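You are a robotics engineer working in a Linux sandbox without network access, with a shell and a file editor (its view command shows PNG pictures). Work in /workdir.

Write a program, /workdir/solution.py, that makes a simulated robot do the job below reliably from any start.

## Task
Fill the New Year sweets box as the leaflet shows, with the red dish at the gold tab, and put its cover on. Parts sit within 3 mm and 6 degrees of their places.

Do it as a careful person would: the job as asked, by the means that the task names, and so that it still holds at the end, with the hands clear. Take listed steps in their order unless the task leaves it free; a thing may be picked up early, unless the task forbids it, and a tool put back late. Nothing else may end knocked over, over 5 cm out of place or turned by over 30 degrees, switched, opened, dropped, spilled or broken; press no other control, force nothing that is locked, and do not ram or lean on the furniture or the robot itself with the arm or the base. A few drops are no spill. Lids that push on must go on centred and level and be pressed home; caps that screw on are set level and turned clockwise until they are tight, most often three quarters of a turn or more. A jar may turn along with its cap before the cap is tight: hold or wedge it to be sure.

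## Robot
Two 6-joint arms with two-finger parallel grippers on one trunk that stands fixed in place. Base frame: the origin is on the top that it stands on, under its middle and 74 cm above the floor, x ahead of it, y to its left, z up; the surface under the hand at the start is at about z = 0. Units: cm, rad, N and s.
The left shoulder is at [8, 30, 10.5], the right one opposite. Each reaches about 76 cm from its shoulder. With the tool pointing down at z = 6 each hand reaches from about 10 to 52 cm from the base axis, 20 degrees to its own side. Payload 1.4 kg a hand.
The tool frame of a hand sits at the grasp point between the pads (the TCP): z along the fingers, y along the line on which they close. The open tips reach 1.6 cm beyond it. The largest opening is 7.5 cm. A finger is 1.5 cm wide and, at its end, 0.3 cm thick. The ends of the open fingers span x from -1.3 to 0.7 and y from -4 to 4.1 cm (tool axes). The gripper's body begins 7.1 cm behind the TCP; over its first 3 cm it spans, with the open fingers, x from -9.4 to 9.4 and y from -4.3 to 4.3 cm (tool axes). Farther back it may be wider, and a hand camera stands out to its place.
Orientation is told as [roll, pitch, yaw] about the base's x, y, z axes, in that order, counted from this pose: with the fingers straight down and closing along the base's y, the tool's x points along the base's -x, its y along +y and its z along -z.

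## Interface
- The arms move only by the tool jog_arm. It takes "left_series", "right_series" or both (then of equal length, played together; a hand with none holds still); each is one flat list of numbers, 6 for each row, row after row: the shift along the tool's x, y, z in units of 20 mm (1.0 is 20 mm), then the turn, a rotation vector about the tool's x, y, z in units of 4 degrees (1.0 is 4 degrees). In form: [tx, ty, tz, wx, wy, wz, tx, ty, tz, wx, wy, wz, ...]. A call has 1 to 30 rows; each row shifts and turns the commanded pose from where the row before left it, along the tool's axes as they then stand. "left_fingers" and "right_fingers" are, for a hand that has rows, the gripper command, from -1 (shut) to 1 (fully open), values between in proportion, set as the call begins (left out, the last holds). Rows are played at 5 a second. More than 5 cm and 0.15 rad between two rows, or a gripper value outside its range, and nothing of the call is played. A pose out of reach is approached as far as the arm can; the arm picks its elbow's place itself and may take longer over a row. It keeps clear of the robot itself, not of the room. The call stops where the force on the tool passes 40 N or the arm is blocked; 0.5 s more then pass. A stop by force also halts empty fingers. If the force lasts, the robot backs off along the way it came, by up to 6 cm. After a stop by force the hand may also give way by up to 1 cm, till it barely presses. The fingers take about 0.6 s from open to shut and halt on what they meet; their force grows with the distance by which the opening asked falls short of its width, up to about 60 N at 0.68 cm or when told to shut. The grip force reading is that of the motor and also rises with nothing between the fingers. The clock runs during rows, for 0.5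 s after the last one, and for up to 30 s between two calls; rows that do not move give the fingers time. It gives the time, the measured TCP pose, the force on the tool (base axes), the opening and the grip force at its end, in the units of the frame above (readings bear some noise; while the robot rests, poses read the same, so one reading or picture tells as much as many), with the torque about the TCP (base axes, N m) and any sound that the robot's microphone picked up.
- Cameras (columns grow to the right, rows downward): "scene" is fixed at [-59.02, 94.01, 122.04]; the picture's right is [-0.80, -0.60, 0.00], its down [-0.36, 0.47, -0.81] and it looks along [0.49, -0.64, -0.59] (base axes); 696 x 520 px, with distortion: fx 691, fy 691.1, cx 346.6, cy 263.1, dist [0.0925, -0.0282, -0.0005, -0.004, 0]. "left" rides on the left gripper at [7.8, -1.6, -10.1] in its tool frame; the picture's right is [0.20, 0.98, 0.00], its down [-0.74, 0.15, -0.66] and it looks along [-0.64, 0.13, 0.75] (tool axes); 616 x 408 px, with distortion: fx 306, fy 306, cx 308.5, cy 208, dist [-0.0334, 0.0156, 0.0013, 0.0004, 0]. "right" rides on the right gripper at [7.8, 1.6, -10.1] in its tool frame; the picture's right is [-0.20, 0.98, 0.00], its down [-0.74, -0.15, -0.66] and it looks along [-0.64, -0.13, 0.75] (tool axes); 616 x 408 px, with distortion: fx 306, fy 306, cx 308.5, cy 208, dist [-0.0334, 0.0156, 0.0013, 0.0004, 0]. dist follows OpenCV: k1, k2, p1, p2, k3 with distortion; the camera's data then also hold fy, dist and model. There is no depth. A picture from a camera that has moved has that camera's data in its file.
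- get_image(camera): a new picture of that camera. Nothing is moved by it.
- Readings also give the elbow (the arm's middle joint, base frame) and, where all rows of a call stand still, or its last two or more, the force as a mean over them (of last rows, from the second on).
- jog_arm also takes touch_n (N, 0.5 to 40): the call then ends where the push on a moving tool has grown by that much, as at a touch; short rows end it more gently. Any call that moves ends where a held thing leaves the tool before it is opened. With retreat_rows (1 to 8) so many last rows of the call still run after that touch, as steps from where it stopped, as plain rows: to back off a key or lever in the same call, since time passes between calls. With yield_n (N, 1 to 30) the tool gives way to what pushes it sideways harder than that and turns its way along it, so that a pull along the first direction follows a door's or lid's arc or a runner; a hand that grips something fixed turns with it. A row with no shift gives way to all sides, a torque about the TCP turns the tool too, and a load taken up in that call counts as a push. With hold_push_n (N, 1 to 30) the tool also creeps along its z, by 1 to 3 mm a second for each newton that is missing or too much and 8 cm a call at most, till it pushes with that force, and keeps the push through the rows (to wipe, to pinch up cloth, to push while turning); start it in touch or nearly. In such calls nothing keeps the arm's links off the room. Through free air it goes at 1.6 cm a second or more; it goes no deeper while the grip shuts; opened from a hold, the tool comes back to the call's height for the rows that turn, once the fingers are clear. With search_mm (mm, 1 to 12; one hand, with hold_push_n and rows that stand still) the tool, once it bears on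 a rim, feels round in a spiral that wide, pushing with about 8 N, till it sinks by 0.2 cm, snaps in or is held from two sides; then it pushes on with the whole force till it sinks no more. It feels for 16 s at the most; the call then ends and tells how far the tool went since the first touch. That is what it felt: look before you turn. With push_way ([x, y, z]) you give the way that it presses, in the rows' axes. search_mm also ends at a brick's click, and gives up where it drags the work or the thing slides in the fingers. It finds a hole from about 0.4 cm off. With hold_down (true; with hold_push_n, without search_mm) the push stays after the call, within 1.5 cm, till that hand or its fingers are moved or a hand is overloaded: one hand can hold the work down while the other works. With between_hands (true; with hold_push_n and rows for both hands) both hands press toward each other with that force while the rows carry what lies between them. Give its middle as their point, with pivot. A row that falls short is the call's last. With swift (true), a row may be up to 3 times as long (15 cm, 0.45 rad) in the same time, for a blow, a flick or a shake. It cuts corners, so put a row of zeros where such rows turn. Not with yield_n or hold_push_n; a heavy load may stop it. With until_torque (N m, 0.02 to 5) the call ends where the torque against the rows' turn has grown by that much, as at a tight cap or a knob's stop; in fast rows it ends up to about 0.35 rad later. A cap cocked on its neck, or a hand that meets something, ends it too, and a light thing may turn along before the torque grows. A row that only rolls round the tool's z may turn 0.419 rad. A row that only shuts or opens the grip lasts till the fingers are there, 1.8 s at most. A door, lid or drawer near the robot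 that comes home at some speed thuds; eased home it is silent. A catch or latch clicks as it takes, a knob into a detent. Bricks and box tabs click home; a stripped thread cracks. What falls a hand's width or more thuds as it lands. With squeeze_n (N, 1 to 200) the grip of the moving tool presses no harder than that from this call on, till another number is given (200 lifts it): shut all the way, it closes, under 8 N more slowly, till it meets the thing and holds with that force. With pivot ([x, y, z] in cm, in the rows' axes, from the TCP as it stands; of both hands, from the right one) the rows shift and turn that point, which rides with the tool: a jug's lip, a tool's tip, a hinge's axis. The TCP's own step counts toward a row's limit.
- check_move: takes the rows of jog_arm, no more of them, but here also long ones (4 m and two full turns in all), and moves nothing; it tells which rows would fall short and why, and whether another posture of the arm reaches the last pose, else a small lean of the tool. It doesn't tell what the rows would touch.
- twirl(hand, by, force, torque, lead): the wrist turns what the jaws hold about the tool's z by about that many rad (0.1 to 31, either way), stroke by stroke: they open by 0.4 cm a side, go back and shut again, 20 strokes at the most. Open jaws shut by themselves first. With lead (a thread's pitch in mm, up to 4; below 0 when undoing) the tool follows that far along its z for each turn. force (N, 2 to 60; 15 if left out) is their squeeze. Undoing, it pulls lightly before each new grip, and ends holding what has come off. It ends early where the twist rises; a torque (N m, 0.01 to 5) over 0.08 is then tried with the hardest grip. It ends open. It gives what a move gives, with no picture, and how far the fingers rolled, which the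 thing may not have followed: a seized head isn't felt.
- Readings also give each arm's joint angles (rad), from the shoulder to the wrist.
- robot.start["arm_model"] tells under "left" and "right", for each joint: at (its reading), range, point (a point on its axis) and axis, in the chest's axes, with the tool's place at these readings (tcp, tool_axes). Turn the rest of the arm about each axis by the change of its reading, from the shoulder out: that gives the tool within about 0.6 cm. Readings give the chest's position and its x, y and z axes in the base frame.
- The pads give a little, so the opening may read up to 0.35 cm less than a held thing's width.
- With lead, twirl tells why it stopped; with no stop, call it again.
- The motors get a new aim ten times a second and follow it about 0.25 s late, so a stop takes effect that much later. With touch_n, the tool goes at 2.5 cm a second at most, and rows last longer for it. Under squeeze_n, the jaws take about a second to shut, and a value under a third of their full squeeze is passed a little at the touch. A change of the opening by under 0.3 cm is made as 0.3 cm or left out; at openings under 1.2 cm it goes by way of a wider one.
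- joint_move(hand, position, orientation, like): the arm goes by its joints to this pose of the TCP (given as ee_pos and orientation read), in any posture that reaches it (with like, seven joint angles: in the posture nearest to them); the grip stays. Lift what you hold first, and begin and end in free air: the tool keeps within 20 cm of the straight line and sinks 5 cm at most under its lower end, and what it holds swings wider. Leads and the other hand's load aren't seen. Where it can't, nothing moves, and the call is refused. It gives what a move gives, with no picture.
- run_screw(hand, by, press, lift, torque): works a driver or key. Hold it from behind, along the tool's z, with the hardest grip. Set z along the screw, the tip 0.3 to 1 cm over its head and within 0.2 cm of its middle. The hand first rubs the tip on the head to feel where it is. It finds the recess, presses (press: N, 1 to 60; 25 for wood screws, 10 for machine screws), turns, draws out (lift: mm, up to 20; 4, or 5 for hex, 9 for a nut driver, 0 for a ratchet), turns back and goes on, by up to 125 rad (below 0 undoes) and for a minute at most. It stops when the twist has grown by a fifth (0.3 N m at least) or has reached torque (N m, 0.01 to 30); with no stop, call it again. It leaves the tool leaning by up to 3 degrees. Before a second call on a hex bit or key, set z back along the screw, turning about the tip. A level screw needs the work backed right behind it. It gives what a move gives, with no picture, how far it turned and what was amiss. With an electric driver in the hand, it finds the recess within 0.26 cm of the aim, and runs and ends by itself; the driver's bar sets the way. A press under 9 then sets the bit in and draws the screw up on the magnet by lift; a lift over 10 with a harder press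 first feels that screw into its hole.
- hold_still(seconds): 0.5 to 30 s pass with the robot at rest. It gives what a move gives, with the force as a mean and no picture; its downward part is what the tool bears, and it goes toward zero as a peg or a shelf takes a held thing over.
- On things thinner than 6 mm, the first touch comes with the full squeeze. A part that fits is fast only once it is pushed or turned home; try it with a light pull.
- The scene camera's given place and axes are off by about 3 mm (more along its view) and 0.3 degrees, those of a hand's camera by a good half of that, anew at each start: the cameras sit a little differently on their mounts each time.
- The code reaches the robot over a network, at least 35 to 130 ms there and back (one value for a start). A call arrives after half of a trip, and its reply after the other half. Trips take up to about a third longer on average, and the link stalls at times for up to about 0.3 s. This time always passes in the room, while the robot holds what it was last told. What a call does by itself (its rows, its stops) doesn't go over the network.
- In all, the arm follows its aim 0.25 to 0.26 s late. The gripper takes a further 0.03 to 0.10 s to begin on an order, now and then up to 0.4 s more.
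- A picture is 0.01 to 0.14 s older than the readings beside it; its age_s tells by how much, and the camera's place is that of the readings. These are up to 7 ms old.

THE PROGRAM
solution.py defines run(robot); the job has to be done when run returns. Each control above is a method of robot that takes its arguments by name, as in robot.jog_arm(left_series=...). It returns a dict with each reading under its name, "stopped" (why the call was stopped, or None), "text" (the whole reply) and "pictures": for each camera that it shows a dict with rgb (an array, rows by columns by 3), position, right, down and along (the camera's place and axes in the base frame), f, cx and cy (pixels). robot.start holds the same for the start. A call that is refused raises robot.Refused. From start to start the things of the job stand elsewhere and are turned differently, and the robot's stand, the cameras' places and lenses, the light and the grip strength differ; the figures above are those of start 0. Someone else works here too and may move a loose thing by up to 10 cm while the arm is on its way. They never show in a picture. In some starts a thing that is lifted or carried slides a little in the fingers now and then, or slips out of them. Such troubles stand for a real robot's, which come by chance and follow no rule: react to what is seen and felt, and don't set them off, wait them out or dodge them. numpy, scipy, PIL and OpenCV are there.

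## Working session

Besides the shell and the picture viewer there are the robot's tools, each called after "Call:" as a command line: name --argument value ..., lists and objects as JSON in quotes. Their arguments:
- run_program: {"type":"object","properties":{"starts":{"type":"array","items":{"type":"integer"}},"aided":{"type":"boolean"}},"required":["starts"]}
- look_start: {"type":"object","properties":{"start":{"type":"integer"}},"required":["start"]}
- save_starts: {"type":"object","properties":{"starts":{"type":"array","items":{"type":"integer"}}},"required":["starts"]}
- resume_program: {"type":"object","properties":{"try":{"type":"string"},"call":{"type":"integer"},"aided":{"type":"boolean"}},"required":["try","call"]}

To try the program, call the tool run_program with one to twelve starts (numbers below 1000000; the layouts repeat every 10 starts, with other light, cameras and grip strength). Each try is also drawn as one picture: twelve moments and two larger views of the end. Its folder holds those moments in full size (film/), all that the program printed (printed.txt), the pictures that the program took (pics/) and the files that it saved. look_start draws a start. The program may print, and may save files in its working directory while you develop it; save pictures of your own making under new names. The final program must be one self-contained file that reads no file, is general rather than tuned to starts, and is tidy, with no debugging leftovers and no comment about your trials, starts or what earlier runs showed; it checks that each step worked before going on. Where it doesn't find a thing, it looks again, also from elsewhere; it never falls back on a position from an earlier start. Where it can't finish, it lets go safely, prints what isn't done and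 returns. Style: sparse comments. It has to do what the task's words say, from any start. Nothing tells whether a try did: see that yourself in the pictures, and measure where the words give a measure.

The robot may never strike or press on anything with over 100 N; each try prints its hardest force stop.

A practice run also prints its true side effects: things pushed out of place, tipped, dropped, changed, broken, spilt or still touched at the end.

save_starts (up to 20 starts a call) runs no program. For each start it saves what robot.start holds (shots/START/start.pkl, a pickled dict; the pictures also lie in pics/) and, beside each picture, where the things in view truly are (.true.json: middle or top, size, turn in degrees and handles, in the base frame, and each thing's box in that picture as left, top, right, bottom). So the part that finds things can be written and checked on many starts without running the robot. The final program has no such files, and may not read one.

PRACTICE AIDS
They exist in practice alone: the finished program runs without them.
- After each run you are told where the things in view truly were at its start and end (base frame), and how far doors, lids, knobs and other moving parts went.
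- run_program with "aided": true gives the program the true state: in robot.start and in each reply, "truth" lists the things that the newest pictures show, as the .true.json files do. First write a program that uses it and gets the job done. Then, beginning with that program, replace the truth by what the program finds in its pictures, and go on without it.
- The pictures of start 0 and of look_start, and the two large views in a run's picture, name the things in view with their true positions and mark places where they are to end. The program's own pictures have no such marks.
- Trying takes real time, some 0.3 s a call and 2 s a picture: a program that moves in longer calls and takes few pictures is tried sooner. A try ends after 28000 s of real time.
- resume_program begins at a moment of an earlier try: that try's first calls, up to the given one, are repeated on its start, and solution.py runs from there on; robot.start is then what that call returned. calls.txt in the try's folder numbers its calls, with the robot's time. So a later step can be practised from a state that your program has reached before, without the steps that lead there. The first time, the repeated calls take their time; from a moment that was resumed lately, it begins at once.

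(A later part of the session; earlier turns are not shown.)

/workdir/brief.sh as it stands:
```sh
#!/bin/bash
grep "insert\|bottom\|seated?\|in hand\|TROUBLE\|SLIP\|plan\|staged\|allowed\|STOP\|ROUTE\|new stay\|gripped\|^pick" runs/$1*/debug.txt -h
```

```bash
cd /workdir && ./brief.sh 013 | grep -v "gripped\|^plan" | cut -c1-150
```

```text
pick red [ 0.02 -0.08  0.06 -0.01  0.   -0.  ] grasp [-3.6   0.1   3.25] 0.0 lean 0.3
in hand [-0.22 -4.23  1.13] [-0.93 -0.93 -0.29] 0.26
insert 4.7 0 [ 1.34 -0.91 37.01] [ 0.13 -0.25  0.85] 0.26
insert 4.7 1 [ 0.61 -0.35 37.04] [-0.12  0.22 -0.06] 0.26
insert 2.65 0 [ 1.37  1.45 16.08] [ 0.02 -0.57  0.02] 0.26
insert 2.65 1 [ 0.75  0.11 17.7 ] [ 0.   -0.52  0.18] 0.26
bottom [ 1.62  0.68 -0.02] [-0.25 -0.56  0.14]
seated? red [0.83 1.11 0.25] [ 0.01  0.01 -0.08]
pick blue [-0.03 -0.15  0.02 -0.    0.   -0.  ] grasp [-0.49 -4.    3.25] 0.0 lean 0.21
in hand [-1.56 -0.71  1.61] [-0.51  1.54  0.06] 0.26
insert 4.7 0 [-1.62  1.32 36.48] [-0.65 -0.26  0.63] 0.26
insert 4.7 1 [ 0.48 -1.02 36.86] [-0.34  0.12 -0.28] 0.26
insert 2.65 0 [ 0.72 -0.95 17.05] [-0.06 -0.22 -0.23] 0.26
insert 2.65 1 [ 1.23  0.65 17.16] [ 0.24 -0.51 -0.12] 0.26
insert 2.65 2 [ 0.4   0.03 14.87] [-0.17 -0.13  0.21] 0.26
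bottom [-0.21 -0.53  0.9 ] [-0.24  0.16  0.12]
seated? blue [-0.47  0.13  0.28] [ 0.   -0.06  0.69]
pick green [-0.08  0.01 -0.12 -0.    0.   -0.01] grasp [ 3.19 -2.95  3.25] 0.0 lean 0.17
in hand [3.42 1.   3.31] [ 0.2  -1.61 -2.95] 0.32
insert 4.7 0 [ 1.18 -1.13 35.62] [-0.33 -0.75 -0.34] 0.29
insert 4.7 1 [ 0.54  0.08 36.24] [-0.06 -0.08 -0.14] 0.29
insert 2.65 0 [ 1.22 -0.18 17.52] [ 0.07 -0.6   0.06] 0.29
insert 2.65 1 [-0.05  0.51 17.76] [ 0.23 -0.28  0.21] 0.29
bottom [-1.76 -0.26  3.67] [-0.33  0.68 -0.36]
seated? green [-1.55  0.07  0.29] [ 0.06 -0.   -0.89]
pick pink [-0.02 -0.14  0.01 -0.   -0.   -0.  ] grasp [-3.6   0.1   3.25] 0.0 lean 0.25
in hand [-0.18  0.67  0.39] [-0.42 -0.08 -0.17] 0.26
insert 4.7 0 [ 0.63 -0.5  35.45] [-0.03  0.13  0.35] 0.26
insert 2.65 0 [ 0.66  0.32 16.57] [-0.49  0.45  0.28] 0.26
bottom [-0.15 -0.14  1.15] [0.05 0.13 0.19]
seated? pink [ 0.29 -0.08  0.36] [-0.11 -0.02  0.42]
pick white [-0.07 -0.08  0.42 -0.01 -0.   -0.  ] grasp [-3.6   0.1   3.25] 0.0 lean 0.65
in hand [-1.54  0.4  -0.3 ] [-0.51 -0.39  0.01] 0.26
  new stay box 12.1
insert 4.7 0 [ 1.8   0.89 36.93] [-0.18  0.13  0.37] 0.26
insert 4.7 1 [ 0.59  0.52 36.86] [-0.04  0.22  0.19] 0.26
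insert 2.65 0 [-0.73 -0.64 15.81] [-0.22  0.07 -0.17] 0.26
bottom [-0.91 -0.33  0.75] [ 0.    0.09 -0.28]
seated? white [-0.73 -0.38  0.23] [-0.02  0.01 -0.4 ]
  staged 6.49
pick yellow [ 0.08 -0.11  0.12  0.    0.    0.01] grasp [0.13 4.35 3.47] 36.0 lean 0.2
in hand [ 0.3  -0.41  1.91] [ 1.25  0.78 -7.71] 0.26
pick yellow [ 0.42  0.12 -0.07  0.    0.   -0.02] grasp [-3.6  -0.1   3.25] 0.0 lean 0.21
TROUBLE yellow the fingers did not get down to it
pick yellow [ 0.14  0.02 -0.06  0.    0.   -0.01] grasp [-3.6   0.25  3.38] 10.0 lean 0.32
in hand [-1.71  1.59  0.59] [ 0.01  0.31 -0.13] 0.26
insert 4.7 0 [ 0.27  1.84 37.04] [-0.21  0.15  0.3 ] 0.26
insert 4.7 1 [ 0.38  0.66 39.22] [-0.03 -0.26 -0.11] 0.26
insert 2.65 0 [ 0.01 -0.41 15.2 ] [-0.03  0.35  0.02] 0.26
bottom [-0.6  -0.71  0.09] [-0.1   0.38 -0.21]
seated? yellow [-0.31 -0.54  0.08] [-0.1   0.02 -0.08]
pick purple [-0.02 -0.   -0.07  0.01  0.    0.  ] grasp [-0.31 -0.26  4.61] 20.0 lean 0.35
in hand [ 0.2  -0.31  1.84] [ 0.05 -0.13 -0.  ] 1.5
insert 4.7 0 [-1.71  1.25 38.14] [ 0.07  0.05 -0.  ] 1.5
insert 4.7 1 [-0.66  0.71 37.25] [-0.16 -0.03 -0.  ] 1.5
insert 2.65 0 [-1.24  0.01 15.6 ] [-0.07  0.18 -0.  ] 1.5
insert 2.65 1 [-0.63  1.21 17.36] [0.24 0.21 0.  ] 1.5
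bottom [-0.67 -0.45  1.09] [0.14 0.04 0.  ]
seated? purple [0.38 0.05 0.67] [0.08 0.18 0.  ]
pick cover [-0.08  0.34  0.35 -0.02 -0.02 -0.  ] grasp [-0.21  0.57  8.12] 36.0 lean 1.47
in hand [-0.72  0.49  1.12] [-0.64 -0.34 -0.  ] 2.53
insert 4.8 0 [-1.52  6.85 33.81] [2.68 1.08 0.  ] 2.53
insert 4.8 1 [ 0.9   0.54 36.79] [ 0.08  0.04 -0.  ] 2.53
insert 3.5 0 [ 0.66  2.04 22.77] [ 0.79  0.09 -0.  ] 2.53
insert 3.5 1 [-0.01  0.71 21.89] [ 0.26 -0.1  -0.  ] 2.53
insert 1.75 0 [ 1.66 -2.79  1.29] [-0.77 -0.98 -0.  ] 2.53
insert 1.75 1 [-0.08  2.3   5.46] [ 0.19  0.16 -0.  ] 2.53
insert 1.75 2 [-0.76  2.59  7.45] [-0.11  0.43  0.  ] 2.53
insert 1.75 3 [ 1.84 -1.27  3.37] [-0.07 -0.74 -0.  ] 2.53
insert 1.75 4 [-1.28  3.03  7.35] [0.12 0.55 0.  ] 2.53
bottom [-1.15  2.83 -0.2 ] [0.38 0.11 0.  ]
seated? cover [ 0.09  0.62 -0.77] [-0.4  -0.55 -0.  ]
seated? cover [-2.59 -0.11 -2.28] [-0.77  0.28 -0.  ]
seated? cover [-2.06  0.33 -2.12] [0.43 0.12 0.  ]
seated? cover [ 0.03  0.65 -0.11] [-0.01  0.02  0.  ]
seated? cover [ 0.59  1.32 -0.1 ] [-0.14  0.06  0.  ]
seated? cover [-0.7   1.76 -2.28] [-0.93 -0.15 -0.  ]
seated? cover [-1.97 -0.19 -1.31] [0.03 0.16 0.  ]
seated? cover [-2.27  3.06 -0.39] [-0.15 -0.27 -0.  ]
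seated? cover [-2.52  0.44 -0.28] [-0.14 -0.17  0.  ]
```

View /workdir/runs/013_start5/film.png

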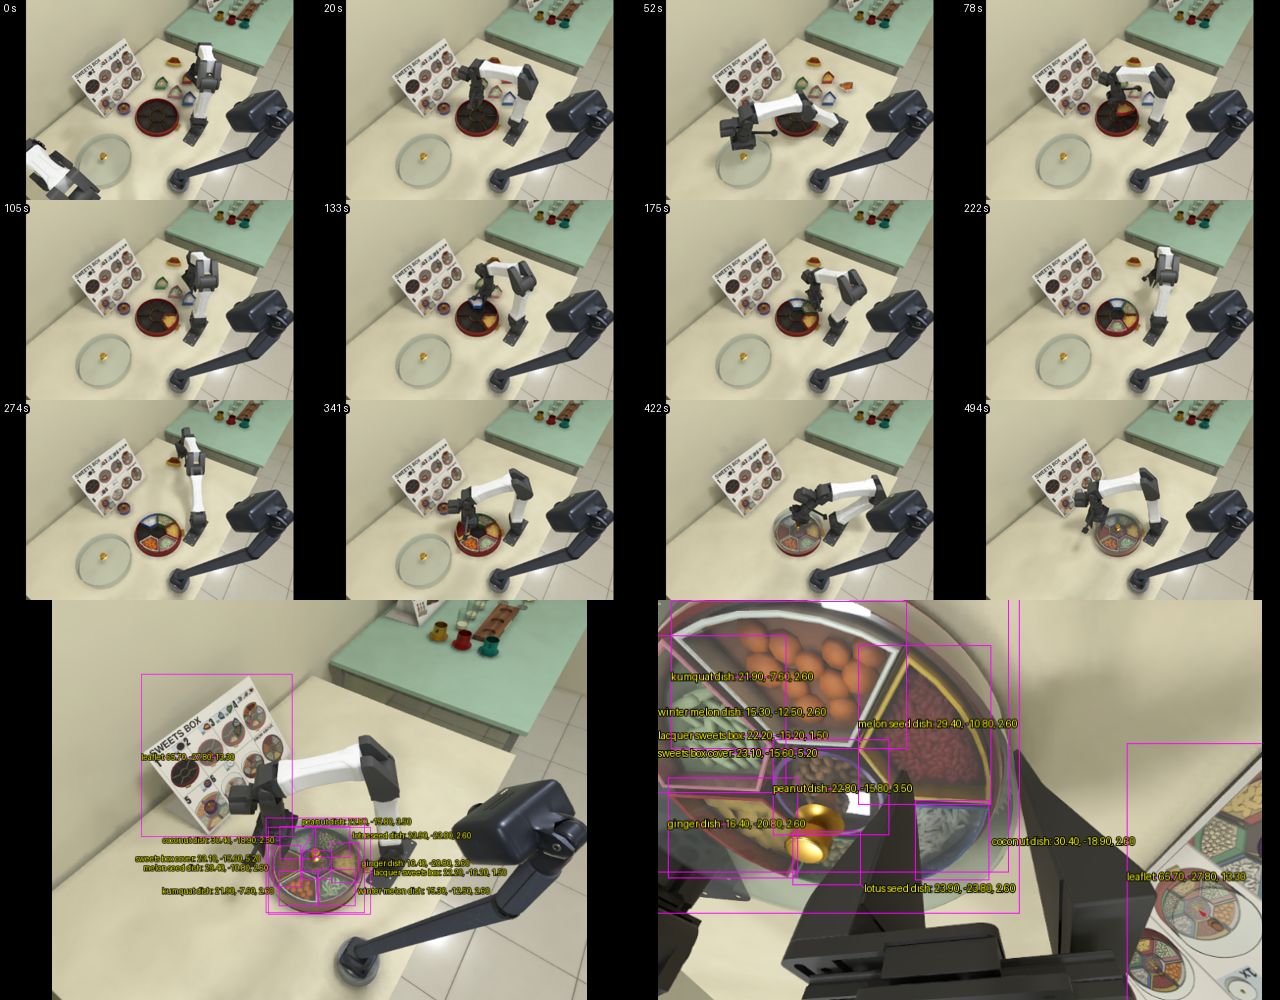

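```bash
cd /workdir; ls; wc -l src/*; cat build.sh; cat brief.sh
```

```text
__pycache__
ba.py
ba2.py
ba3.py
brief.sh
build.sh
dev.py
e1.py
e2.py
edit.py
fing.py
kin.py
mont.py
mot0.py
old
pics
runs
shots
show.py
solution.py
src
start0
t1.py
t2.py
t3.py
t4.py
t5.py
t6.py
tmp
vis.py
vis0.py
zoom.py
   95 src/a_geo.py
   59 src/b_chain.py
  141 src/b_hand.py
  119 src/c_shapes.py
  225 src/d_vision.py
  316 src/e_world.py
  401 src/f_job.py
   30 src/z_debug.py
 1386 total
#!/bin/bash
# build.sh [final] [extra python lines]
cd /workdir
if [ "$1" = final ]; then cat src/[a-y]_*.py | grep -v '#dbg' > solution.py
else cat src/[a-z]_*.py > solution.py; echo "NSTEPS=8" >> solution.py; echo "$1" >> solution.py; fi
python3 -m py_compile solution.py
#!/bin/bash
grep "insert\|bottom\|seated?\|in hand\|TROUBLE\|SLIP\|plan\|staged\|allowed\|STOP\|ROUTE\|new stay\|gripped\|^pick" runs/$1*/debug.txt -h
```

```bash
cd /workdir; cat src/a_geo.py src/b_chain.py src/b_hand.py
```

```text
"""Fills the New Year sweets box and puts its cover on. Lengths are in cm, angles in rad."""
import functools
import itertools

import cv2
import numpy as np

UP = np.array([0., 0., 1.])
FINGERS_DOWN = np.diag([-1., 1., -1.])


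class Trouble(Exception):
    """A step did not work."""


class Slipped(Trouble):
    """The held thing has left the fingers."""


# ---------------------------------------------------------------- geometry

def rotation(vector):
    return cv2.Rodrigues(np.asarray(vector, float))[0]


def rotation_vector(R):
    return cv2.Rodrigues(np.ascontiguousarray(R))[0].ravel()


def about_z(angle):
    return rotation([0, 0, angle])


def wrap(angle):
    return (angle + np.pi) % (2 * np.pi) - np.pi


def pose(position=(0, 0, 0), R=None):
    T = np.eye(4)
    T[:3, 3] = position
    if R is not None:
        T[:3, :3] = R
    return T


def upright(x, y, yaw, z=0.):
    return pose([x, y, z], about_z(yaw))


def yaw_of(T):
    return np.arctan2(T[1, 0] - T[0, 1], T[0, 0] + T[1, 1])


def lean_of(T):
    return np.arccos(np.clip(T[2, 2], -1, 1))


def raised(T, height, way=UP):
    return pose(height * way) @ T


def inv(T):
    return pose(-T[:3, :3].T @ T[:3, 3], T[:3, :3].T)


def apply(T, points):
    return points @ T[:3, :3].T + T[:3, 3]


def nudged(T, change):
    return T @ pose(change[:3], rotation(change[3:]))


def difference(A, B):
    D = inv(A) @ B
    return np.r_[D[:3, 3], rotation_vector(D[:3, :3])]


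def length(vectors):
    return np.linalg.norm(vectors, axis=-1)


def ramp(x, low, high):
    return np.clip((x - low) / (high - low), 0, 1)


def circle(radius, corners=48):
    angles = np.arange(corners) * 2 * np.pi / corners
    return radius * np.c_[np.cos(angles), np.sin(angles)]


def at_height(points, z):
    return np.concatenate([points, np.full(points.shape[:-1] + (1,), z)], -1)


# ---------------------------------------------------------------- the arm

class Chain:
    """Kinematics. Joints: azimuth, shoulder, elbow, wrist pitch, wrist side tilt, roll."""

    def __init__(self, start, side):
        model, used = start['arm_model'][side], [0, 1, 3, 4, 5, 6]
        chest = np.array(start['chest position'])
        self.home = np.array(model['at'])[used]
        self.limits = np.array(model['range'])[used]
        self.points = p = np.array(model['point'])[used] + chest
        axes = np.array(model['axis'])[used]
        self.axes = a = axes / length(axes)[:, None]
        u, _, vt = np.linalg.svd(np.array(model['tool_axes']).T)
        self.tool = pose(np.array(model['tcp']) + chest, u @ vt)
        wrist = p[5] + a[5] * ((p[4] - p[5]) @ a[5])
        self.wrist = apply(inv(self.tool), wrist)
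        self.outward = np.cross(a[1], UP)
        self.links = [self.planar(v) for v in (p[1] - p[0], p[2] - p[1], p[3] - p[2], wrist - p[3])]

    def planar(self, vector):
        return complex(vector[2], vector @ self.outward)

    def frames(self, q):
        motions = [pose(p - R @ p, R) for p, R in zip(self.points, map(rotation, self.axes * (q - self.home)[:, None]))]
        return list(itertools.accumulate(motions, np.matmul))

    def forward(self, q):
        return self.frames(q)[-1] @ self.tool

    def inverse(self, T):
        wrist = apply(T, self.wrist) - self.points[0]
        azimuth = np.arctan2(wrist[1], wrist[0]) - np.arctan2(self.outward[1], self.outward[0])
        R = about_z(-azimuth) @ T[:3, :3] @ self.tool[:3, :3].T
        pitch_axis, side_axis, roll_axis = self.axes[[1, 4, 5]]
        pointing = R @ roll_axis
        handed = pitch_axis @ np.cross(side_axis, roll_axis)
        side = np.arcsin(np.clip(pitch_axis @ pointing * np.sign(handed), -1, 1))
        side -= np.arctan(pitch_axis @ roll_axis / handed)
        sideways = rotation(side_axis * side)
        pitch = np.angle(self.planar(pointing) / self.planar(sideways @ roll_axis))
        roll = rotation_vector((rotation(pitch_axis * pitch) @ sideways).T @ R) @ roll_axis
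        foot, upper, fore, hand = self.links
        span = complex(wrist[2], np.hypot(*wrist[:2])) - foot - hand * np.exp(1j * pitch)
        cosine = (abs(span) ** 2 - abs(upper) ** 2 - abs(fore) ** 2) / (2 * abs(upper) * abs(fore))
        if abs(cosine) > 1:
            return None
        bend = np.arccos(cosine)
        rise = np.angle(span) - np.angle(abs(upper) + abs(fore) * np.exp(1j * bend))
        shoulder = rise - np.angle(upper)
        elbow = rise + bend - np.angle(fore) - shoulder
        q = self.home + [azimuth * self.axes[0][2], shoulder, elbow, pitch - shoulder - elbow, side, roll]
        middle = self.limits.mean(1)
        return middle + wrap(q - middle)

    def margin(self, q):
        return min((q - self.limits[:, 0]).min(), (self.limits[:, 1] - q).min())


# Sections of a finger in tool axes: z, back x, front x, thickness at the back and at the front.
FINGER = np.array([[1.6, -.5, .9, .25, .25], [-1.27, -2.75, .78, .4, .66], [-5.45, -6.2, .75, .9, 2.4], [-7.1, -9.4, .75, 1.2, 2.4]])
BITE = np.array([-.1, 0, .9])
FULL_OPENING = 7.5
BODY = np.array([*itertools.product((-9.4, -4, 1.5), (-5, 0, 5), (-7.1, -10)),
                 *itertools.product((-11, -4.4, 2), (-4, 4), (-14, -19)),
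                 *itertools.product((6.8, 10), (0, 3.4), (-9, -12.5))])


def finger_sections(opening, side):
    return np.array([[[back, side * opening / 2, z], [front, side * opening / 2, z],
                      [front, side * (opening / 2 + thick), z], [back, side * (opening / 2 + thin), z]]
                     for z, back, front, thin, thick in FINGER])


def hand_points(opening):
    points = [BODY]
    for side in (1, -1):
        sections = finger_sections(opening, side)
        points += [a + (b - a) * share for a, b in zip(sections, sections[1:]) for share in np.linspace(0, 1, 6)]
    return np.vstack(points)


class Arm:
    """Moves one arm. Joint vectors are motor readings; poses are corrected by offsets and shift."""

    def __init__(self, robot, side):
        self.robot, self.side = robot, side
        self.chain = Chain(robot.start, side)
        self.offsets, self.shift, self.lag = np.zeros(6), np.zeros(3), np.zeros(6)
        self.note(robot.start)
        self.aim, self.gripping = self.q, False

    def note(self, reply):
        roll, pitch, yaw = reply[self.side + '_orientation']
        R = about_z(yaw) @ rotation([0, pitch, 0]) @ rotation([roll, 0, 0]) @ FINGERS_DOWN
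        self.reading = pose(reply[self.side + '_ee_pos'], R)
        q = self.chain.inverse(self.reading)
        self.q = np.array(reply[self.side + '_joint angles'])[[0, 1, 3, 4, 5, 6]] if q is None else q
        self.opening = reply[self.side + '_opening']
        self.reply = reply  #dbg

    @property
    def base(self):
        return self.chain.points[0][:2] + self.shift[:2]

    def polar(self, point):
        x, y = point[:2] - self.base
        return np.hypot(x, y), np.arctan2(y, x)

    def cartesian(self, radius, azimuth, z):
        return np.r_[self.base + radius * np.array([np.cos(azimuth), np.sin(azimuth)]), z]

    def tool(self, q=None):
        return pose(self.shift) @ self.chain.forward((self.q if q is None else q) + self.offsets)

    def joints(self, T, margin=.03):
        q = self.chain.inverse(pose(-self.shift) @ T)
        if q is None or self.chain.margin(q - self.offsets) < margin:
            return None
        return q - self.offsets

    def series(self, path, start):
        poses = [self.chain.forward(q) for q in [start, *path]]
        steps = np.array([difference(a, b) for a, b in zip(poses, poses[1:])])
        return {self.side + '_series': (steps / ([2] * 3 + [np.radians(4)] * 3)).ravel().tolist()}

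    def can_follow(self, path):
        coarse = path[::-1][::len(path) // 30 + 1][::-1]
        return 'every row is in reach' in self.robot.check_move(**self.series(coarse, self.aim))

    def play(self, path, pace=3., **options):
        """Follows the joint vectors and comes to rest. Returns False if the arm was stopped or fell short."""
        rows = []
        for a, b in zip([self.aim, *path], path):
            step = difference(self.chain.forward(a), self.chain.forward(b))
            count = int(max(length(step[:3]) / pace, length(step[3:]) / .125, np.abs(b - a).max() / .125)) + 1
            rows += [a + (b - a) * (i + 1) / count for i in range(count)]
        rows.append(rows[-1])
        for first in range(0, len(rows), 30):
            part = rows[first:first + 30]
            reply = self.robot.jog_arm(**self.series(part, self.aim), **options)
            self.note(reply)
            stopped = reply['stopped'] or any('out of reach' in key for key in reply)
            self.aim = self.q if stopped else part[-1]
            if stopped: debug('STOP', reply['stopped'], [(k, reply[k]) for k in reply if 'reach' in k], self.tool()[:3, 3], self.opening)  #dbg
            if self.gripping and (self.opening < .08 or 'left the tool' in (reply['stopped'] or '')):
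                raise Slipped('it has slipped out of the fingers')
            if stopped:
                return False
        return True

    def grip(self, opening):
        self.gripping = False
        if abs(opening - self.opening) > .15:
            self.play([self.aim] * 4, **{self.side + '_fingers': 2 * opening / FULL_OPENING - 1})
        self.gripping = opening == 0

    def reach(self, T):
        q = self.joints(T, .005)
        if q is None:
            raise Trouble('a pose is out of reach')
        return q

    def arrive(self, T, tolerance=.08, tries=4):
        """Comes down on T, every joint always from the same side, so that friction's lag repeats and is learnt."""
        q = self.reach(T)
        run_up = self.reach(raised(T, .8)) - q
        run_up[1:4] = np.sign(run_up[1:4]) * np.maximum(np.abs(run_up[1:4]), .018)
        run_up[[0, 4, 5]] = .016
        for _ in range(tries):
            if not self.play([q + run_up - self.lag] * 2 + [q - self.lag]):
                return False
            miss = self.tool()[:3, 3] - T[:3, 3]
            self.lag = np.clip(self.lag + .75 * (self.q - q), -.06, .06)
            debug('  arrive', miss * 10, self.lag * 1e3)  #dbg
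            if length(miss * [1, 1, .4]) < tolerance:
                break
        return True

    def lower(self, T, step=.8, way=UP):
        """Goes down to T in short steps. Returns how far above T the tool stayed."""
        height = (self.tool() - T)[:3, 3] @ way
        for rest in np.linspace(height, 0, int(abs(height) / step) + 2)[1:]:
            goal = raised(T, rest, way)
            q = self.reach(goal)
            free = self.play([q - self.lag], pace=.5)
            miss = self.tool()[:3, 3] - goal[:3, 3]
            debug('  lower', round(rest, 2), miss * 10, self.reply[self.side + '_wrist_force'], self.opening)  #dbg
            if not free or miss[2] > .4:
                break
            self.lag = self.lag + .4 * (self.q - q) * (rest > 0)
        return (self.tool() - T)[:3, 3] @ way

    def rise(self, height, way=UP):
        start = self.tool()
        path = [self.joints(raised(start, h, way), .005) for h in np.linspace(0, height, int(height) + 2)[1:]]
        path = list(itertools.takewhile(lambda q: q is not None, path))
        return bool(path) and self.play([q - self.lag * [1, 0, 0, 0, 1, 1] for q in path])
```

```bash
cd /workdir; cat src/c_shapes.py src/d_vision.py
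```

```text
# ---------------------------------------------------------------- the things of the job

SECTORS = ('red', 'green', 'blue', 'yellow', 'white', 'pink')  # anticlockwise from the tab, as on the leaflet
STEPS = ('red', 'blue', 'green', 'pink', 'white', 'yellow', 'purple', 'cover')
FLOOR, FLANGE, DIVIDER, BOX_WALL = .97, 1.17, 2.16, 3.
DISH_HEIGHT, DISH_FILL, DISH_WALL, DISH_CENTRE = 3.2, 1.5, .3, 8.25

AWAY, FACING = -1, 1
EDGE = np.dtype([('point', float, 3), ('along', float, 3), ('face', float, 3), ('into', float, 3),
                 ('when', int), ('weight', float), ('colour', 'U8')])


def edge(corners, z, side, when, colour, weight=1., step=.35, top=True, closed=True):
    """Samples of a level edge, seen when its side face (outer: 1, inner: -1) is AWAY from or FACING the eye."""
    samples = []
    for a, b in zip(corners, np.roll(corners, -1, 0) if closed else corners[1:]):
        along = np.r_[(b - a) / length(b - a), 0]
        face = side * np.cross(along, UP)
        count = max(1, round(length(b - a) / step))
        samples += [(np.r_[a + (b - a) * (i + .5) / count, z], along, face, -face if top else UP, when, weight, colour)
                    for i in range(count)]
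    return np.array(samples, EDGE)


def side_planes(corners):
    sides = np.roll(corners, -1, 0) - corners
    normals = np.c_[sides[:, 1], -sides[:, 0]] / length(sides)[:, None]
    return normals, (normals * corners).sum(1)


def outside(planes, points):
    return (points[:, :2] @ planes[0].T - planes[1]).max(1)


class Shape:
    """A convex tray, perhaps with a knob (radius, top), and the edges by which it is recognised."""

    def __init__(self, outline, hollow, height, fill, edges, knob=None, opaque=True):
        self.outline, self.height, self.fill, self.knob, self.opaque = outline, height, fill, knob, opaque
        self.outer, self.inner = side_planes(outline), side_planes(hollow)
        self.edges = np.concatenate(edges)
        self.rim = self.edges[self.edges['point'][:, 2] >= height]
        self.sweets = at_height(np.vstack([hollow * share for share in (.3, .5, .7)]), fill + .3)
        around = edge(outline, 0, 1, AWAY, '', step=1.2)['point'][:, :2]
        around = np.vstack([around, outline])
        self.hull = np.vstack([at_height(around, 0), at_height(around, height), at_height(around / 2, 0)])

    def clearance(self, points, with_knob=True):
        body = np.maximum(outside(self.outer, points), points[:, 2] - self.height)
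        gaps = np.maximum(body, np.minimum(-outside(self.inner, points), points[:, 2] - self.fill))
        if self.knob and with_knob:
            gaps = np.minimum(gaps, np.maximum(length(points[:, :2]) - self.knob[0], points[:, 2] - self.knob[1]))
        return gaps.min()

    def hides(self, points, eye, margin):
        if not self.opaque:
            return np.zeros(len(points), bool)
        rays, z = eye - points, points[:, 2]
        within = (outside(self.outer, points) < -.1) & (z < self.height - .05) & (z > -.05)
        at_rim = points + rays * ((self.height - z) / np.maximum(rays[:, 2], 1e-6))[:, None]
        normals, offsets = self.outer
        gap = np.c_[points[:, :2] @ normals.T - offsets, z - self.height, -z] - margin
        rate = np.c_[rays[:, :2] @ normals.T, rays[:, 2], -rays[:, 2]]
        crossing = -gap / np.where(np.abs(rate) < 1e-9, 1e-9, rate)
        enters = np.where(rate < 0, crossing, 0).max(1).clip(0)
        leaves = np.where(rate >= 0, crossing, 1).min(1)
        buried = (z < self.fill - .3) & (margin > 0)
        return np.where(within, buried | (outside(self.inner, at_rim) > -.12), leaves > enters + .01)


def sector_outline(inset=0.):
    """Corners of a sector dish about its middle; x points away from the box's axis."""
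    outer, inner, gap = 12. - inset, 4.5 + inset, .27 + inset
    half_angle = np.pi / 6 - np.arcsin(gap / outer)
    angles = np.linspace(-half_angle, half_angle, 7)
    half_width = inner * np.tan(np.pi / 6) - gap / np.cos(np.pi / 6)
    arc = outer * np.c_[np.cos(angles), np.sin(angles)]
    return np.vstack([[inner, -half_width], arc, [inner, half_width]]) - [DISH_CENTRE, 0]


def dish_edges(outer, inner, height, colour):
    return [edge(outer, height, 1, AWAY, colour), edge(outer, height, 1, FACING, colour, .4),
            edge(inner, height, -1, AWAY, colour), edge(inner, height, -1, FACING, colour, .6),
            edge(outer, .43, 1, FACING, colour, .7, top=False), edge(inner, DISH_FILL, -1, FACING, colour, .3, top=False)]


def sector_shape(colour):
    outer, inner = sector_outline(), sector_outline(DISH_WALL)
    return Shape(outer, inner, DISH_HEIGHT, DISH_FILL, dish_edges(outer, inner, DISH_HEIGHT, colour))


def round_shape():
    edges = dish_edges(circle(4., 72), circle(3.68, 72), 3., 'purple') + [edge(circle(.775, 20), 5., 1, AWAY, 'gold')]
    return Shape(circle(4., 24), circle(3.68, 24), 3., DISH_FILL, edges, knob=(.78, 5.))


def box_shape():
    flange, outer, inner = circle(13.4, 120), circle(12.6, 120), circle(12.205, 120)
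    edges = [edge(outer, BOX_WALL, 1, AWAY, 'box', step=.7), edge(inner, BOX_WALL, -1, AWAY, 'box', step=.7),
             edge(inner, FLOOR, -1, FACING, 'box', step=.7, top=False),
             edge(flange, 1.06, 1, FACING, 'box', .15, step=.7, top=False), edge(flange, FLANGE, 1, AWAY, 'box', .5, step=.7),
             edge(circle(4.338, 64), DIVIDER, 1, AWAY, 'gold'), edge(circle(4.157, 64), DIVIDER, -1, AWAY, 'gold')]
    for k, side in itertools.product(range(6), (1, -1)):
        divider = np.array([[4.9, side * .092], [11.9, side * .092]]) @ about_z(np.pi / 6 + k * np.pi / 3)[:2, :2].T
        edges.append(edge(divider, DIVIDER, -side, AWAY, 'gold', step=.5, closed=False))
    return Shape(circle(12.6), circle(12.2), BOX_WALL, DIVIDER, edges)


def cover_shape(R=13.35, H=5.56, Rb=13.1, rk=1.26, hk=8.3, rb=1.585, hb=5.87):
    edges = [edge(circle(R, 120), H, 1, AWAY, 'glass', step=.7), edge(circle(Rb, 120), 0, -1, FACING, 'glass', .6, step=.7, top=False),
             edge(circle(rk, 36), hk, 1, AWAY, 'gold'), edge(circle(rb, 36), hb, 1, FACING, 'gold')]
    return Shape(circle(13.35), circle(1., 4), 5.6, 5.6, edges, knob=(1.3, 8.3), opaque=False)


SYMMETRY = {**dict.fromkeys(SECTORS, 2 * np.pi), 'box': np.pi / 3, 'purple': 1e-3, 'cover': 1e-3}
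SHAPES = {**{name: sector_shape(name) for name in SECTORS},
          'purple': round_shape(), 'box': box_shape(), 'cover': cover_shape()}


# ---------------------------------------------------------------- pictures

# Hue, half width and least saturation, in a picture balanced so that the table is grey.
HUES = {'red': (4, 15, .3), 'green': (135, 32, .16), 'blue': (222, 20, .24), 'yellow': (43, 10, .45),
        'pink': (-22, 20, .14), 'purple': (272, 24, .2), 'box': (0, 16, .35), 'gold': (40, 13, .38),
        'orange': (23, 9, .5), 'mint': (105, 35, .06), 'nut': (22, 12, .3), 'cream': (42, 18, .08)}
CONTENTS = {'red': 'yellow', 'green': 'cream', 'blue': 'white', 'yellow': 'red', 'white': 'orange',
            'pink': 'mint', 'purple': 'nut', 'box': 'dark'}


def table_colour(rgb):
    values = rgb[::3, ::3].reshape(-1, 3) + 1.
    warm, cool = np.log(values[:, 0] / values[:, 1]), np.log(values[:, 2] / values[:, 1])
    table = (values[:, 1] > 90) & (values.max(1) < 250) & (warm > -.07) & (warm < .2) & (cool > -.35) & (cool < -.04)
    if table.mean() < .03:
        return np.array([190., 182, 153])
    return np.percentile(values[table, 1], 65) * np.exp([np.median(warm[table]), 0, np.median(cool[table])])


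def sample(image, pixels):
    flat = pixels.reshape(len(pixels), -1, 2).astype(np.float32)
    values = cv2.remap(image, flat[..., 0], flat[..., 1], cv2.INTER_LINEAR, borderMode=cv2.BORDER_REPLICATE)
    return values.reshape(pixels.shape[:-1] + image.shape[2:])


def camera_pose(picture):
    u, _, vt = np.linalg.svd(np.array([picture['right'], picture['down'], picture['along']]).T)
    return pose(picture['position'], u @ vt)


class View:
    def __init__(self, picture, camera):
        self.picture, self.camera, self.maps = picture, camera, {}
        balanced = picture['rgb'] / table_colour(picture['rgb'])
        self.image = cv2.GaussianBlur(balanced.astype(np.float32), (0, 0), .6)
        self.hsv = cv2.cvtColor(self.image, cv2.COLOR_RGB2HSV)
        self.glare = (ramp(picture['rgb'].min(2), 200, 235) * ramp(self.image.min(2), 1.1, 1.25)).astype(np.float32)
        self.free = np.zeros(self.image.shape[:2], np.float32)
        self.free[3:-3, 3:-3] = 1

    def pixels(self, points):
        """Projects points given in the camera's frame."""
        p = self.picture
        k1, k2, p1, p2, k3 = p['dist']
        a, b = np.moveaxis(points[..., :2] / np.maximum(points[..., 2:], 1e-3), -1, 0)
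        r2 = np.minimum(a * a + b * b, 3.)
        radial = 1 + r2 * (k1 + r2 * (k2 + r2 * k3))
        return np.stack([p['f'] * (a * radial + 2 * p1 * a * b + p2 * (r2 + 2 * a * a)) + p['cx'],
                         p['fy'] * (b * radial + p1 * (r2 + 2 * b * b) + 2 * p2 * a * b) + p['cy']], -1)

    def blank(self, points, margin=0):
        """Takes the outline of a convex body, given in the camera's frame, out of the picture."""
        hull = cv2.convexHull(np.round(self.pixels(points).clip(-5000, 5000)).astype(np.int32))
        cv2.fillConvexPoly(self.free, hull, 0)
        if margin:
            cv2.polylines(self.free, [hull], True, 0, 2 * margin)

    def read(self, image, points):
        """Values at points of the base frame; zero where they are not in sight."""
        local = apply(inv(self.camera), points)
        ahead = (local[..., 2] > 2) & (np.abs(local[..., :2]).max(-1) < 1.2 * local[..., 2])
        return sample(image * self.free, self.pixels(local)) * ahead

    def map(self, colour):
        if colour not in self.maps:
            hue, saturation, value = np.moveaxis(self.hsv, 2, 0)
            red, green, blue = np.moveaxis(self.image, 2, 0)
            if colour == 'white':
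                share = ramp(saturation, .3, .18) * ramp(value, .45, .7) * (.35 + .65 * ramp(blue - red, -.02, .04))
            elif colour == 'dark':
                share = ramp(value, .6, .4) * ramp(saturation, .45, .3)
            elif colour == 'glass':
                share = cv2.GaussianBlur(np.log((green + .02) / (red + .02)), (0, 0), .8).clip(-.25, .25)
            else:
                middle, width, least = HUES[colour]
                share = ramp(np.abs((hue - middle + 180) % 360 - 180), 1.25 * width, .75 * width)
                share = share * ramp(saturation, .7 * least, 1.3 * least) * ramp(value, .08, .18)
            self.maps[colour] = share.astype(np.float32)
        return self.maps[colour]

    def profile(self, colour, pixels):
        """Colours, and their likeness to the given one, averaged over the last axis of pixels."""
        likeness = sample(self.map(colour), pixels).mean(2)
        if colour == 'glass':
            return 3 * likeness[..., None] * np.ones(3), np.ones_like(likeness)
        return sample(self.image, pixels).mean(2), np.maximum(likeness, sample(self.glare, pixels).mean(2))


def in_sight(view, shape, T, own_points, others):
    """Which of the shape's points show; T and the others' poses are in the camera's frame."""
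    points = apply(T, own_points)
    shown = (points[:, 2] > 2) & (np.abs(points[:, :2]).max(1) < 1.2 * points[:, 2])
    shown &= (sample(view.free, view.pixels(points)) > .99) & ~shape.hides(own_points, inv(T)[:3, 3], -.03)
    for other, place in others:
        if other is not shape and shown.any():
            local = inv(place)
            shown[shown] = ~other.hides(apply(local, points[shown]), local[:3, 3], .15)
    return shown


def visible_edges(view, parts, T, others):
    """The edges that show of parts (shape, its edges, its pose on the whole), in the frame of the whole."""
    others, found = [*others, *[(shape, T @ place) for shape, _, place in parts]], []
    for shape, edges, place in parts:
        rays = inv(T @ place)[:3, 3] - edges['point']
        facing = (edges['face'] * rays).sum(1) / length(rays)
        edges = edges[np.where(edges['when'] == AWAY, facing < .03, facing > .18)]
        edges = edges[in_sight(view, shape, T @ place, edges['point'], others)]
        edges['point'] = apply(place, edges['point'])
        edges['along'], edges['into'] = edges['along'] @ place[:3, :3].T, edges['into'] @ place[:3, :3].T
        found.append(edges)
    return np.concatenate(found)


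def match_edges(view, edges, T, reach):
    """Seeks each edge along its normal in the picture. Returns pixels, normals and strengths."""
    points = apply(T, edges['point'])
    pixels = view.pixels(points)
    along = view.pixels(points + .02 * edges['along'] @ T[:3, :3].T) - pixels
    along /= length(along)[:, None] + 1e-9
    normal = np.c_[along[:, 1], -along[:, 0]]
    into = view.pixels(points + .02 * edges['into'] @ T[:3, :3].T) - pixels
    normal *= np.where((into * normal).sum(1) < 0, -1, 1)[:, None]
    steps = np.arange(-reach - 1.5, reach + 1.6, .5)
    grid = (pixels[:, None, None] + steps[:, None, None] * normal[:, None, None]
            + np.array([-1.2, 0, 1.2])[:, None] * along[:, None, None])
    colours, likeness = np.zeros(grid.shape[:2] + (3,)), np.zeros(grid.shape[:2])
    for colour in set(edges['colour']):
        chosen = edges['colour'] == colour
        colours[chosen], likeness[chosen] = view.profile(colour, grid[chosen])
    lit = likeness * colours.max(2)
    slope = length(colours[:, 2:] - colours[:, :-2])
    before, peak, after = slope[:, 1:-3], slope[:, 2:-2], slope[:, 3:-1]
    free = sample(view.free, grid[:, :, 1]) > .99
    strength = ramp(lit[:, 6:] - lit[:, :-6], 0, .1) * likeness[:, 6:] * ramp(peak, .015, .08)
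    strength *= (peak >= before) & (peak > after) & free[:, 6:] & free[:, :-6]
    offset = steps[3:-3] + .25 * np.clip((before - after) / np.minimum(before - 2 * peak + after, -1e-9), -1, 1)
    best = np.arange(len(edges)), (strength * np.exp(-.5 * (offset / (.6 * reach)) ** 2)).argmax(1)
    return pixels + offset[best][:, None] * normal, normal, strength[best]


class Fit:
    """A pose in the camera's frame, refined on the picture's edges from a guess with the given spread."""

    def __init__(self, view, parts, guess, others, spread, reach):
        self.pose, self.quality, self.count, self.merit = guess, 0., 0., 0.
        self.expected = 0  #dbg
        prior = np.diag(1 / np.square(spread))
        T, pixels_per_cm = guess, view.picture['f'] / length(guess[:3, 3])
        first = max(min(reach * pixels_per_cm, 24), 3)
        for span in [*np.geomspace(first, 2, round(2.6 * np.log(first / 2)) + 1), 2]:
            edges = visible_edges(view, parts, T, others)
            if len(edges) < 12:
                return
            found, normal, strength = match_edges(view, edges, T, span)

            def misses(place):
                return ((view.pixels(apply(place, edges['point'])) - found) * normal).sum(1)

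            for _ in range(3):
                miss = misses(T)
                slopes = np.stack([misses(nudged(T, change)) - miss for change in 1e-4 * np.eye(6)], 1) / 1e-4
                weight = strength * edges['weight'] / (1 + (miss / (.25 * span)) ** 2) ** 1.5 / (.35 * span) ** 2
                evidence = slopes.T @ (slopes * weight[:, None])
                T = nudged(T, -np.linalg.solve(evidence + prior, slopes.T @ (weight * miss) + prior @ difference(guess, T)))
        agreeing = (np.abs(misses(T)) < 1) & (strength > .2)
        self.edges, self.agreeing = edges, agreeing  #dbg
        self.pose, self.count = T, edges['weight'] @ agreeing
        self.quality = self.count / edges['weight'].sum()
        self.merit = self.quality * self.count
        self.covariance = 4 * np.linalg.inv(evidence + 1e-3 * np.eye(6))


def stencil(corners, angle, cell, half, filled):
    image = np.zeros((2 * half + 1,) * 2, np.uint8)
    points = np.round((corners @ about_z(angle)[:2, :2].T / cell + half) * 16).astype(np.int32)
    if filled:
        cv2.fillPoly(image, [points], 255, cv2.LINE_AA, 4)
    else:
        cv2.polylines(image, [points], True, 255, 1, cv2.LINE_AA, 4)
    return (image / image.sum()).astype(np.float32)


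@functools.cache
def templates(name):
    """Cell size, half width in cells, and for each angle the stencils of rim, core and surroundings."""
    cell, angles = .7 if name == 'box' else .35, [0.]
    if name in SECTORS:
        lines, angles = [sector_outline(inset) for inset in (.25, 1.9, -.8)], np.radians(np.arange(0, 360, 8))
    else:
        lines = [circle(radius) for radius in {'box': (12.5, 8.5, 14.8), 'cover': (9, 1, 4), 'purple': (3.85, 2.2, 4.8)}[name]]
    half = int(length(np.vstack(lines)).max() / cell) + 2
    return cell, half, {angle: [stencil(line, angle, cell, half, i == 1) for i, line in enumerate(lines)] for angle in angles}


def search(view, name, frame, span):
    """Template search for a thing that stands on the frame's plane. Returns (score, pose), best first."""
    (cell, half, stencils), height = templates(name), SHAPES[name].height
    xs, ys = [cell * np.arange(-int(reach / cell) - half, int(reach / cell) + half + 1) for reach in np.broadcast_to(span, 2)]
    grid = np.stack(np.meshgrid(xs, ys), -1)

    def layer(image, level):
        return view.read(image, apply(frame, at_height(grid, level)))

    if name == 'cover':
        glass = ramp(view.map('glass'), -.02, .025) * ramp(view.hsv[..., 1], .2, .12)
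        on_rim, in_core = .4 * layer(glass, height), 1.6 * layer(view.map('gold'), 7.6)
        on_halo = ramp(layer(view.hsv[..., 1], 7.), .15, .3)
    else:
        own, contents = view.map(name), view.map(CONTENTS[name])
        on_rim, in_core = cv2.GaussianBlur(layer(own, height), (0, 0), .7), layer(contents - own, height - .5)
        on_halo = np.minimum(layer(own, height), layer(own, 0))
        if name == 'white':
            on_rim, in_core = .4 * on_rim, 2 * in_core
            on_halo = .4 * on_halo + 1.5 * np.minimum(layer(contents, height), layer(contents, 0))
        on_rim = on_rim + .25 * (1 - layer(view.free, height))
    layers, peaks, kept = [image.astype(np.float32) for image in (on_rim, in_core / 2, -on_halo)], [], []
    for angle, three in stencils.items():
        score = sum(cv2.matchTemplate(image, one, cv2.TM_CCORR) for image, one in zip(layers, three))
        row, column = np.unravel_index(score.argmax(), score.shape)
        peaks.append((float(score[row, column]), xs[column + half], ys[row + half], angle))
    for score, x, y, angle in sorted(peaks, reverse=True):
        if all(abs(wrap(angle - a)) > .5 or np.hypot(x - u, y - v) > 3 for _, u, v, a in kept):
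            kept.append((score, x, y, angle))
    return [(score, frame @ upright(x, y, angle)) for score, x, y, angle in kept[:4]]
```

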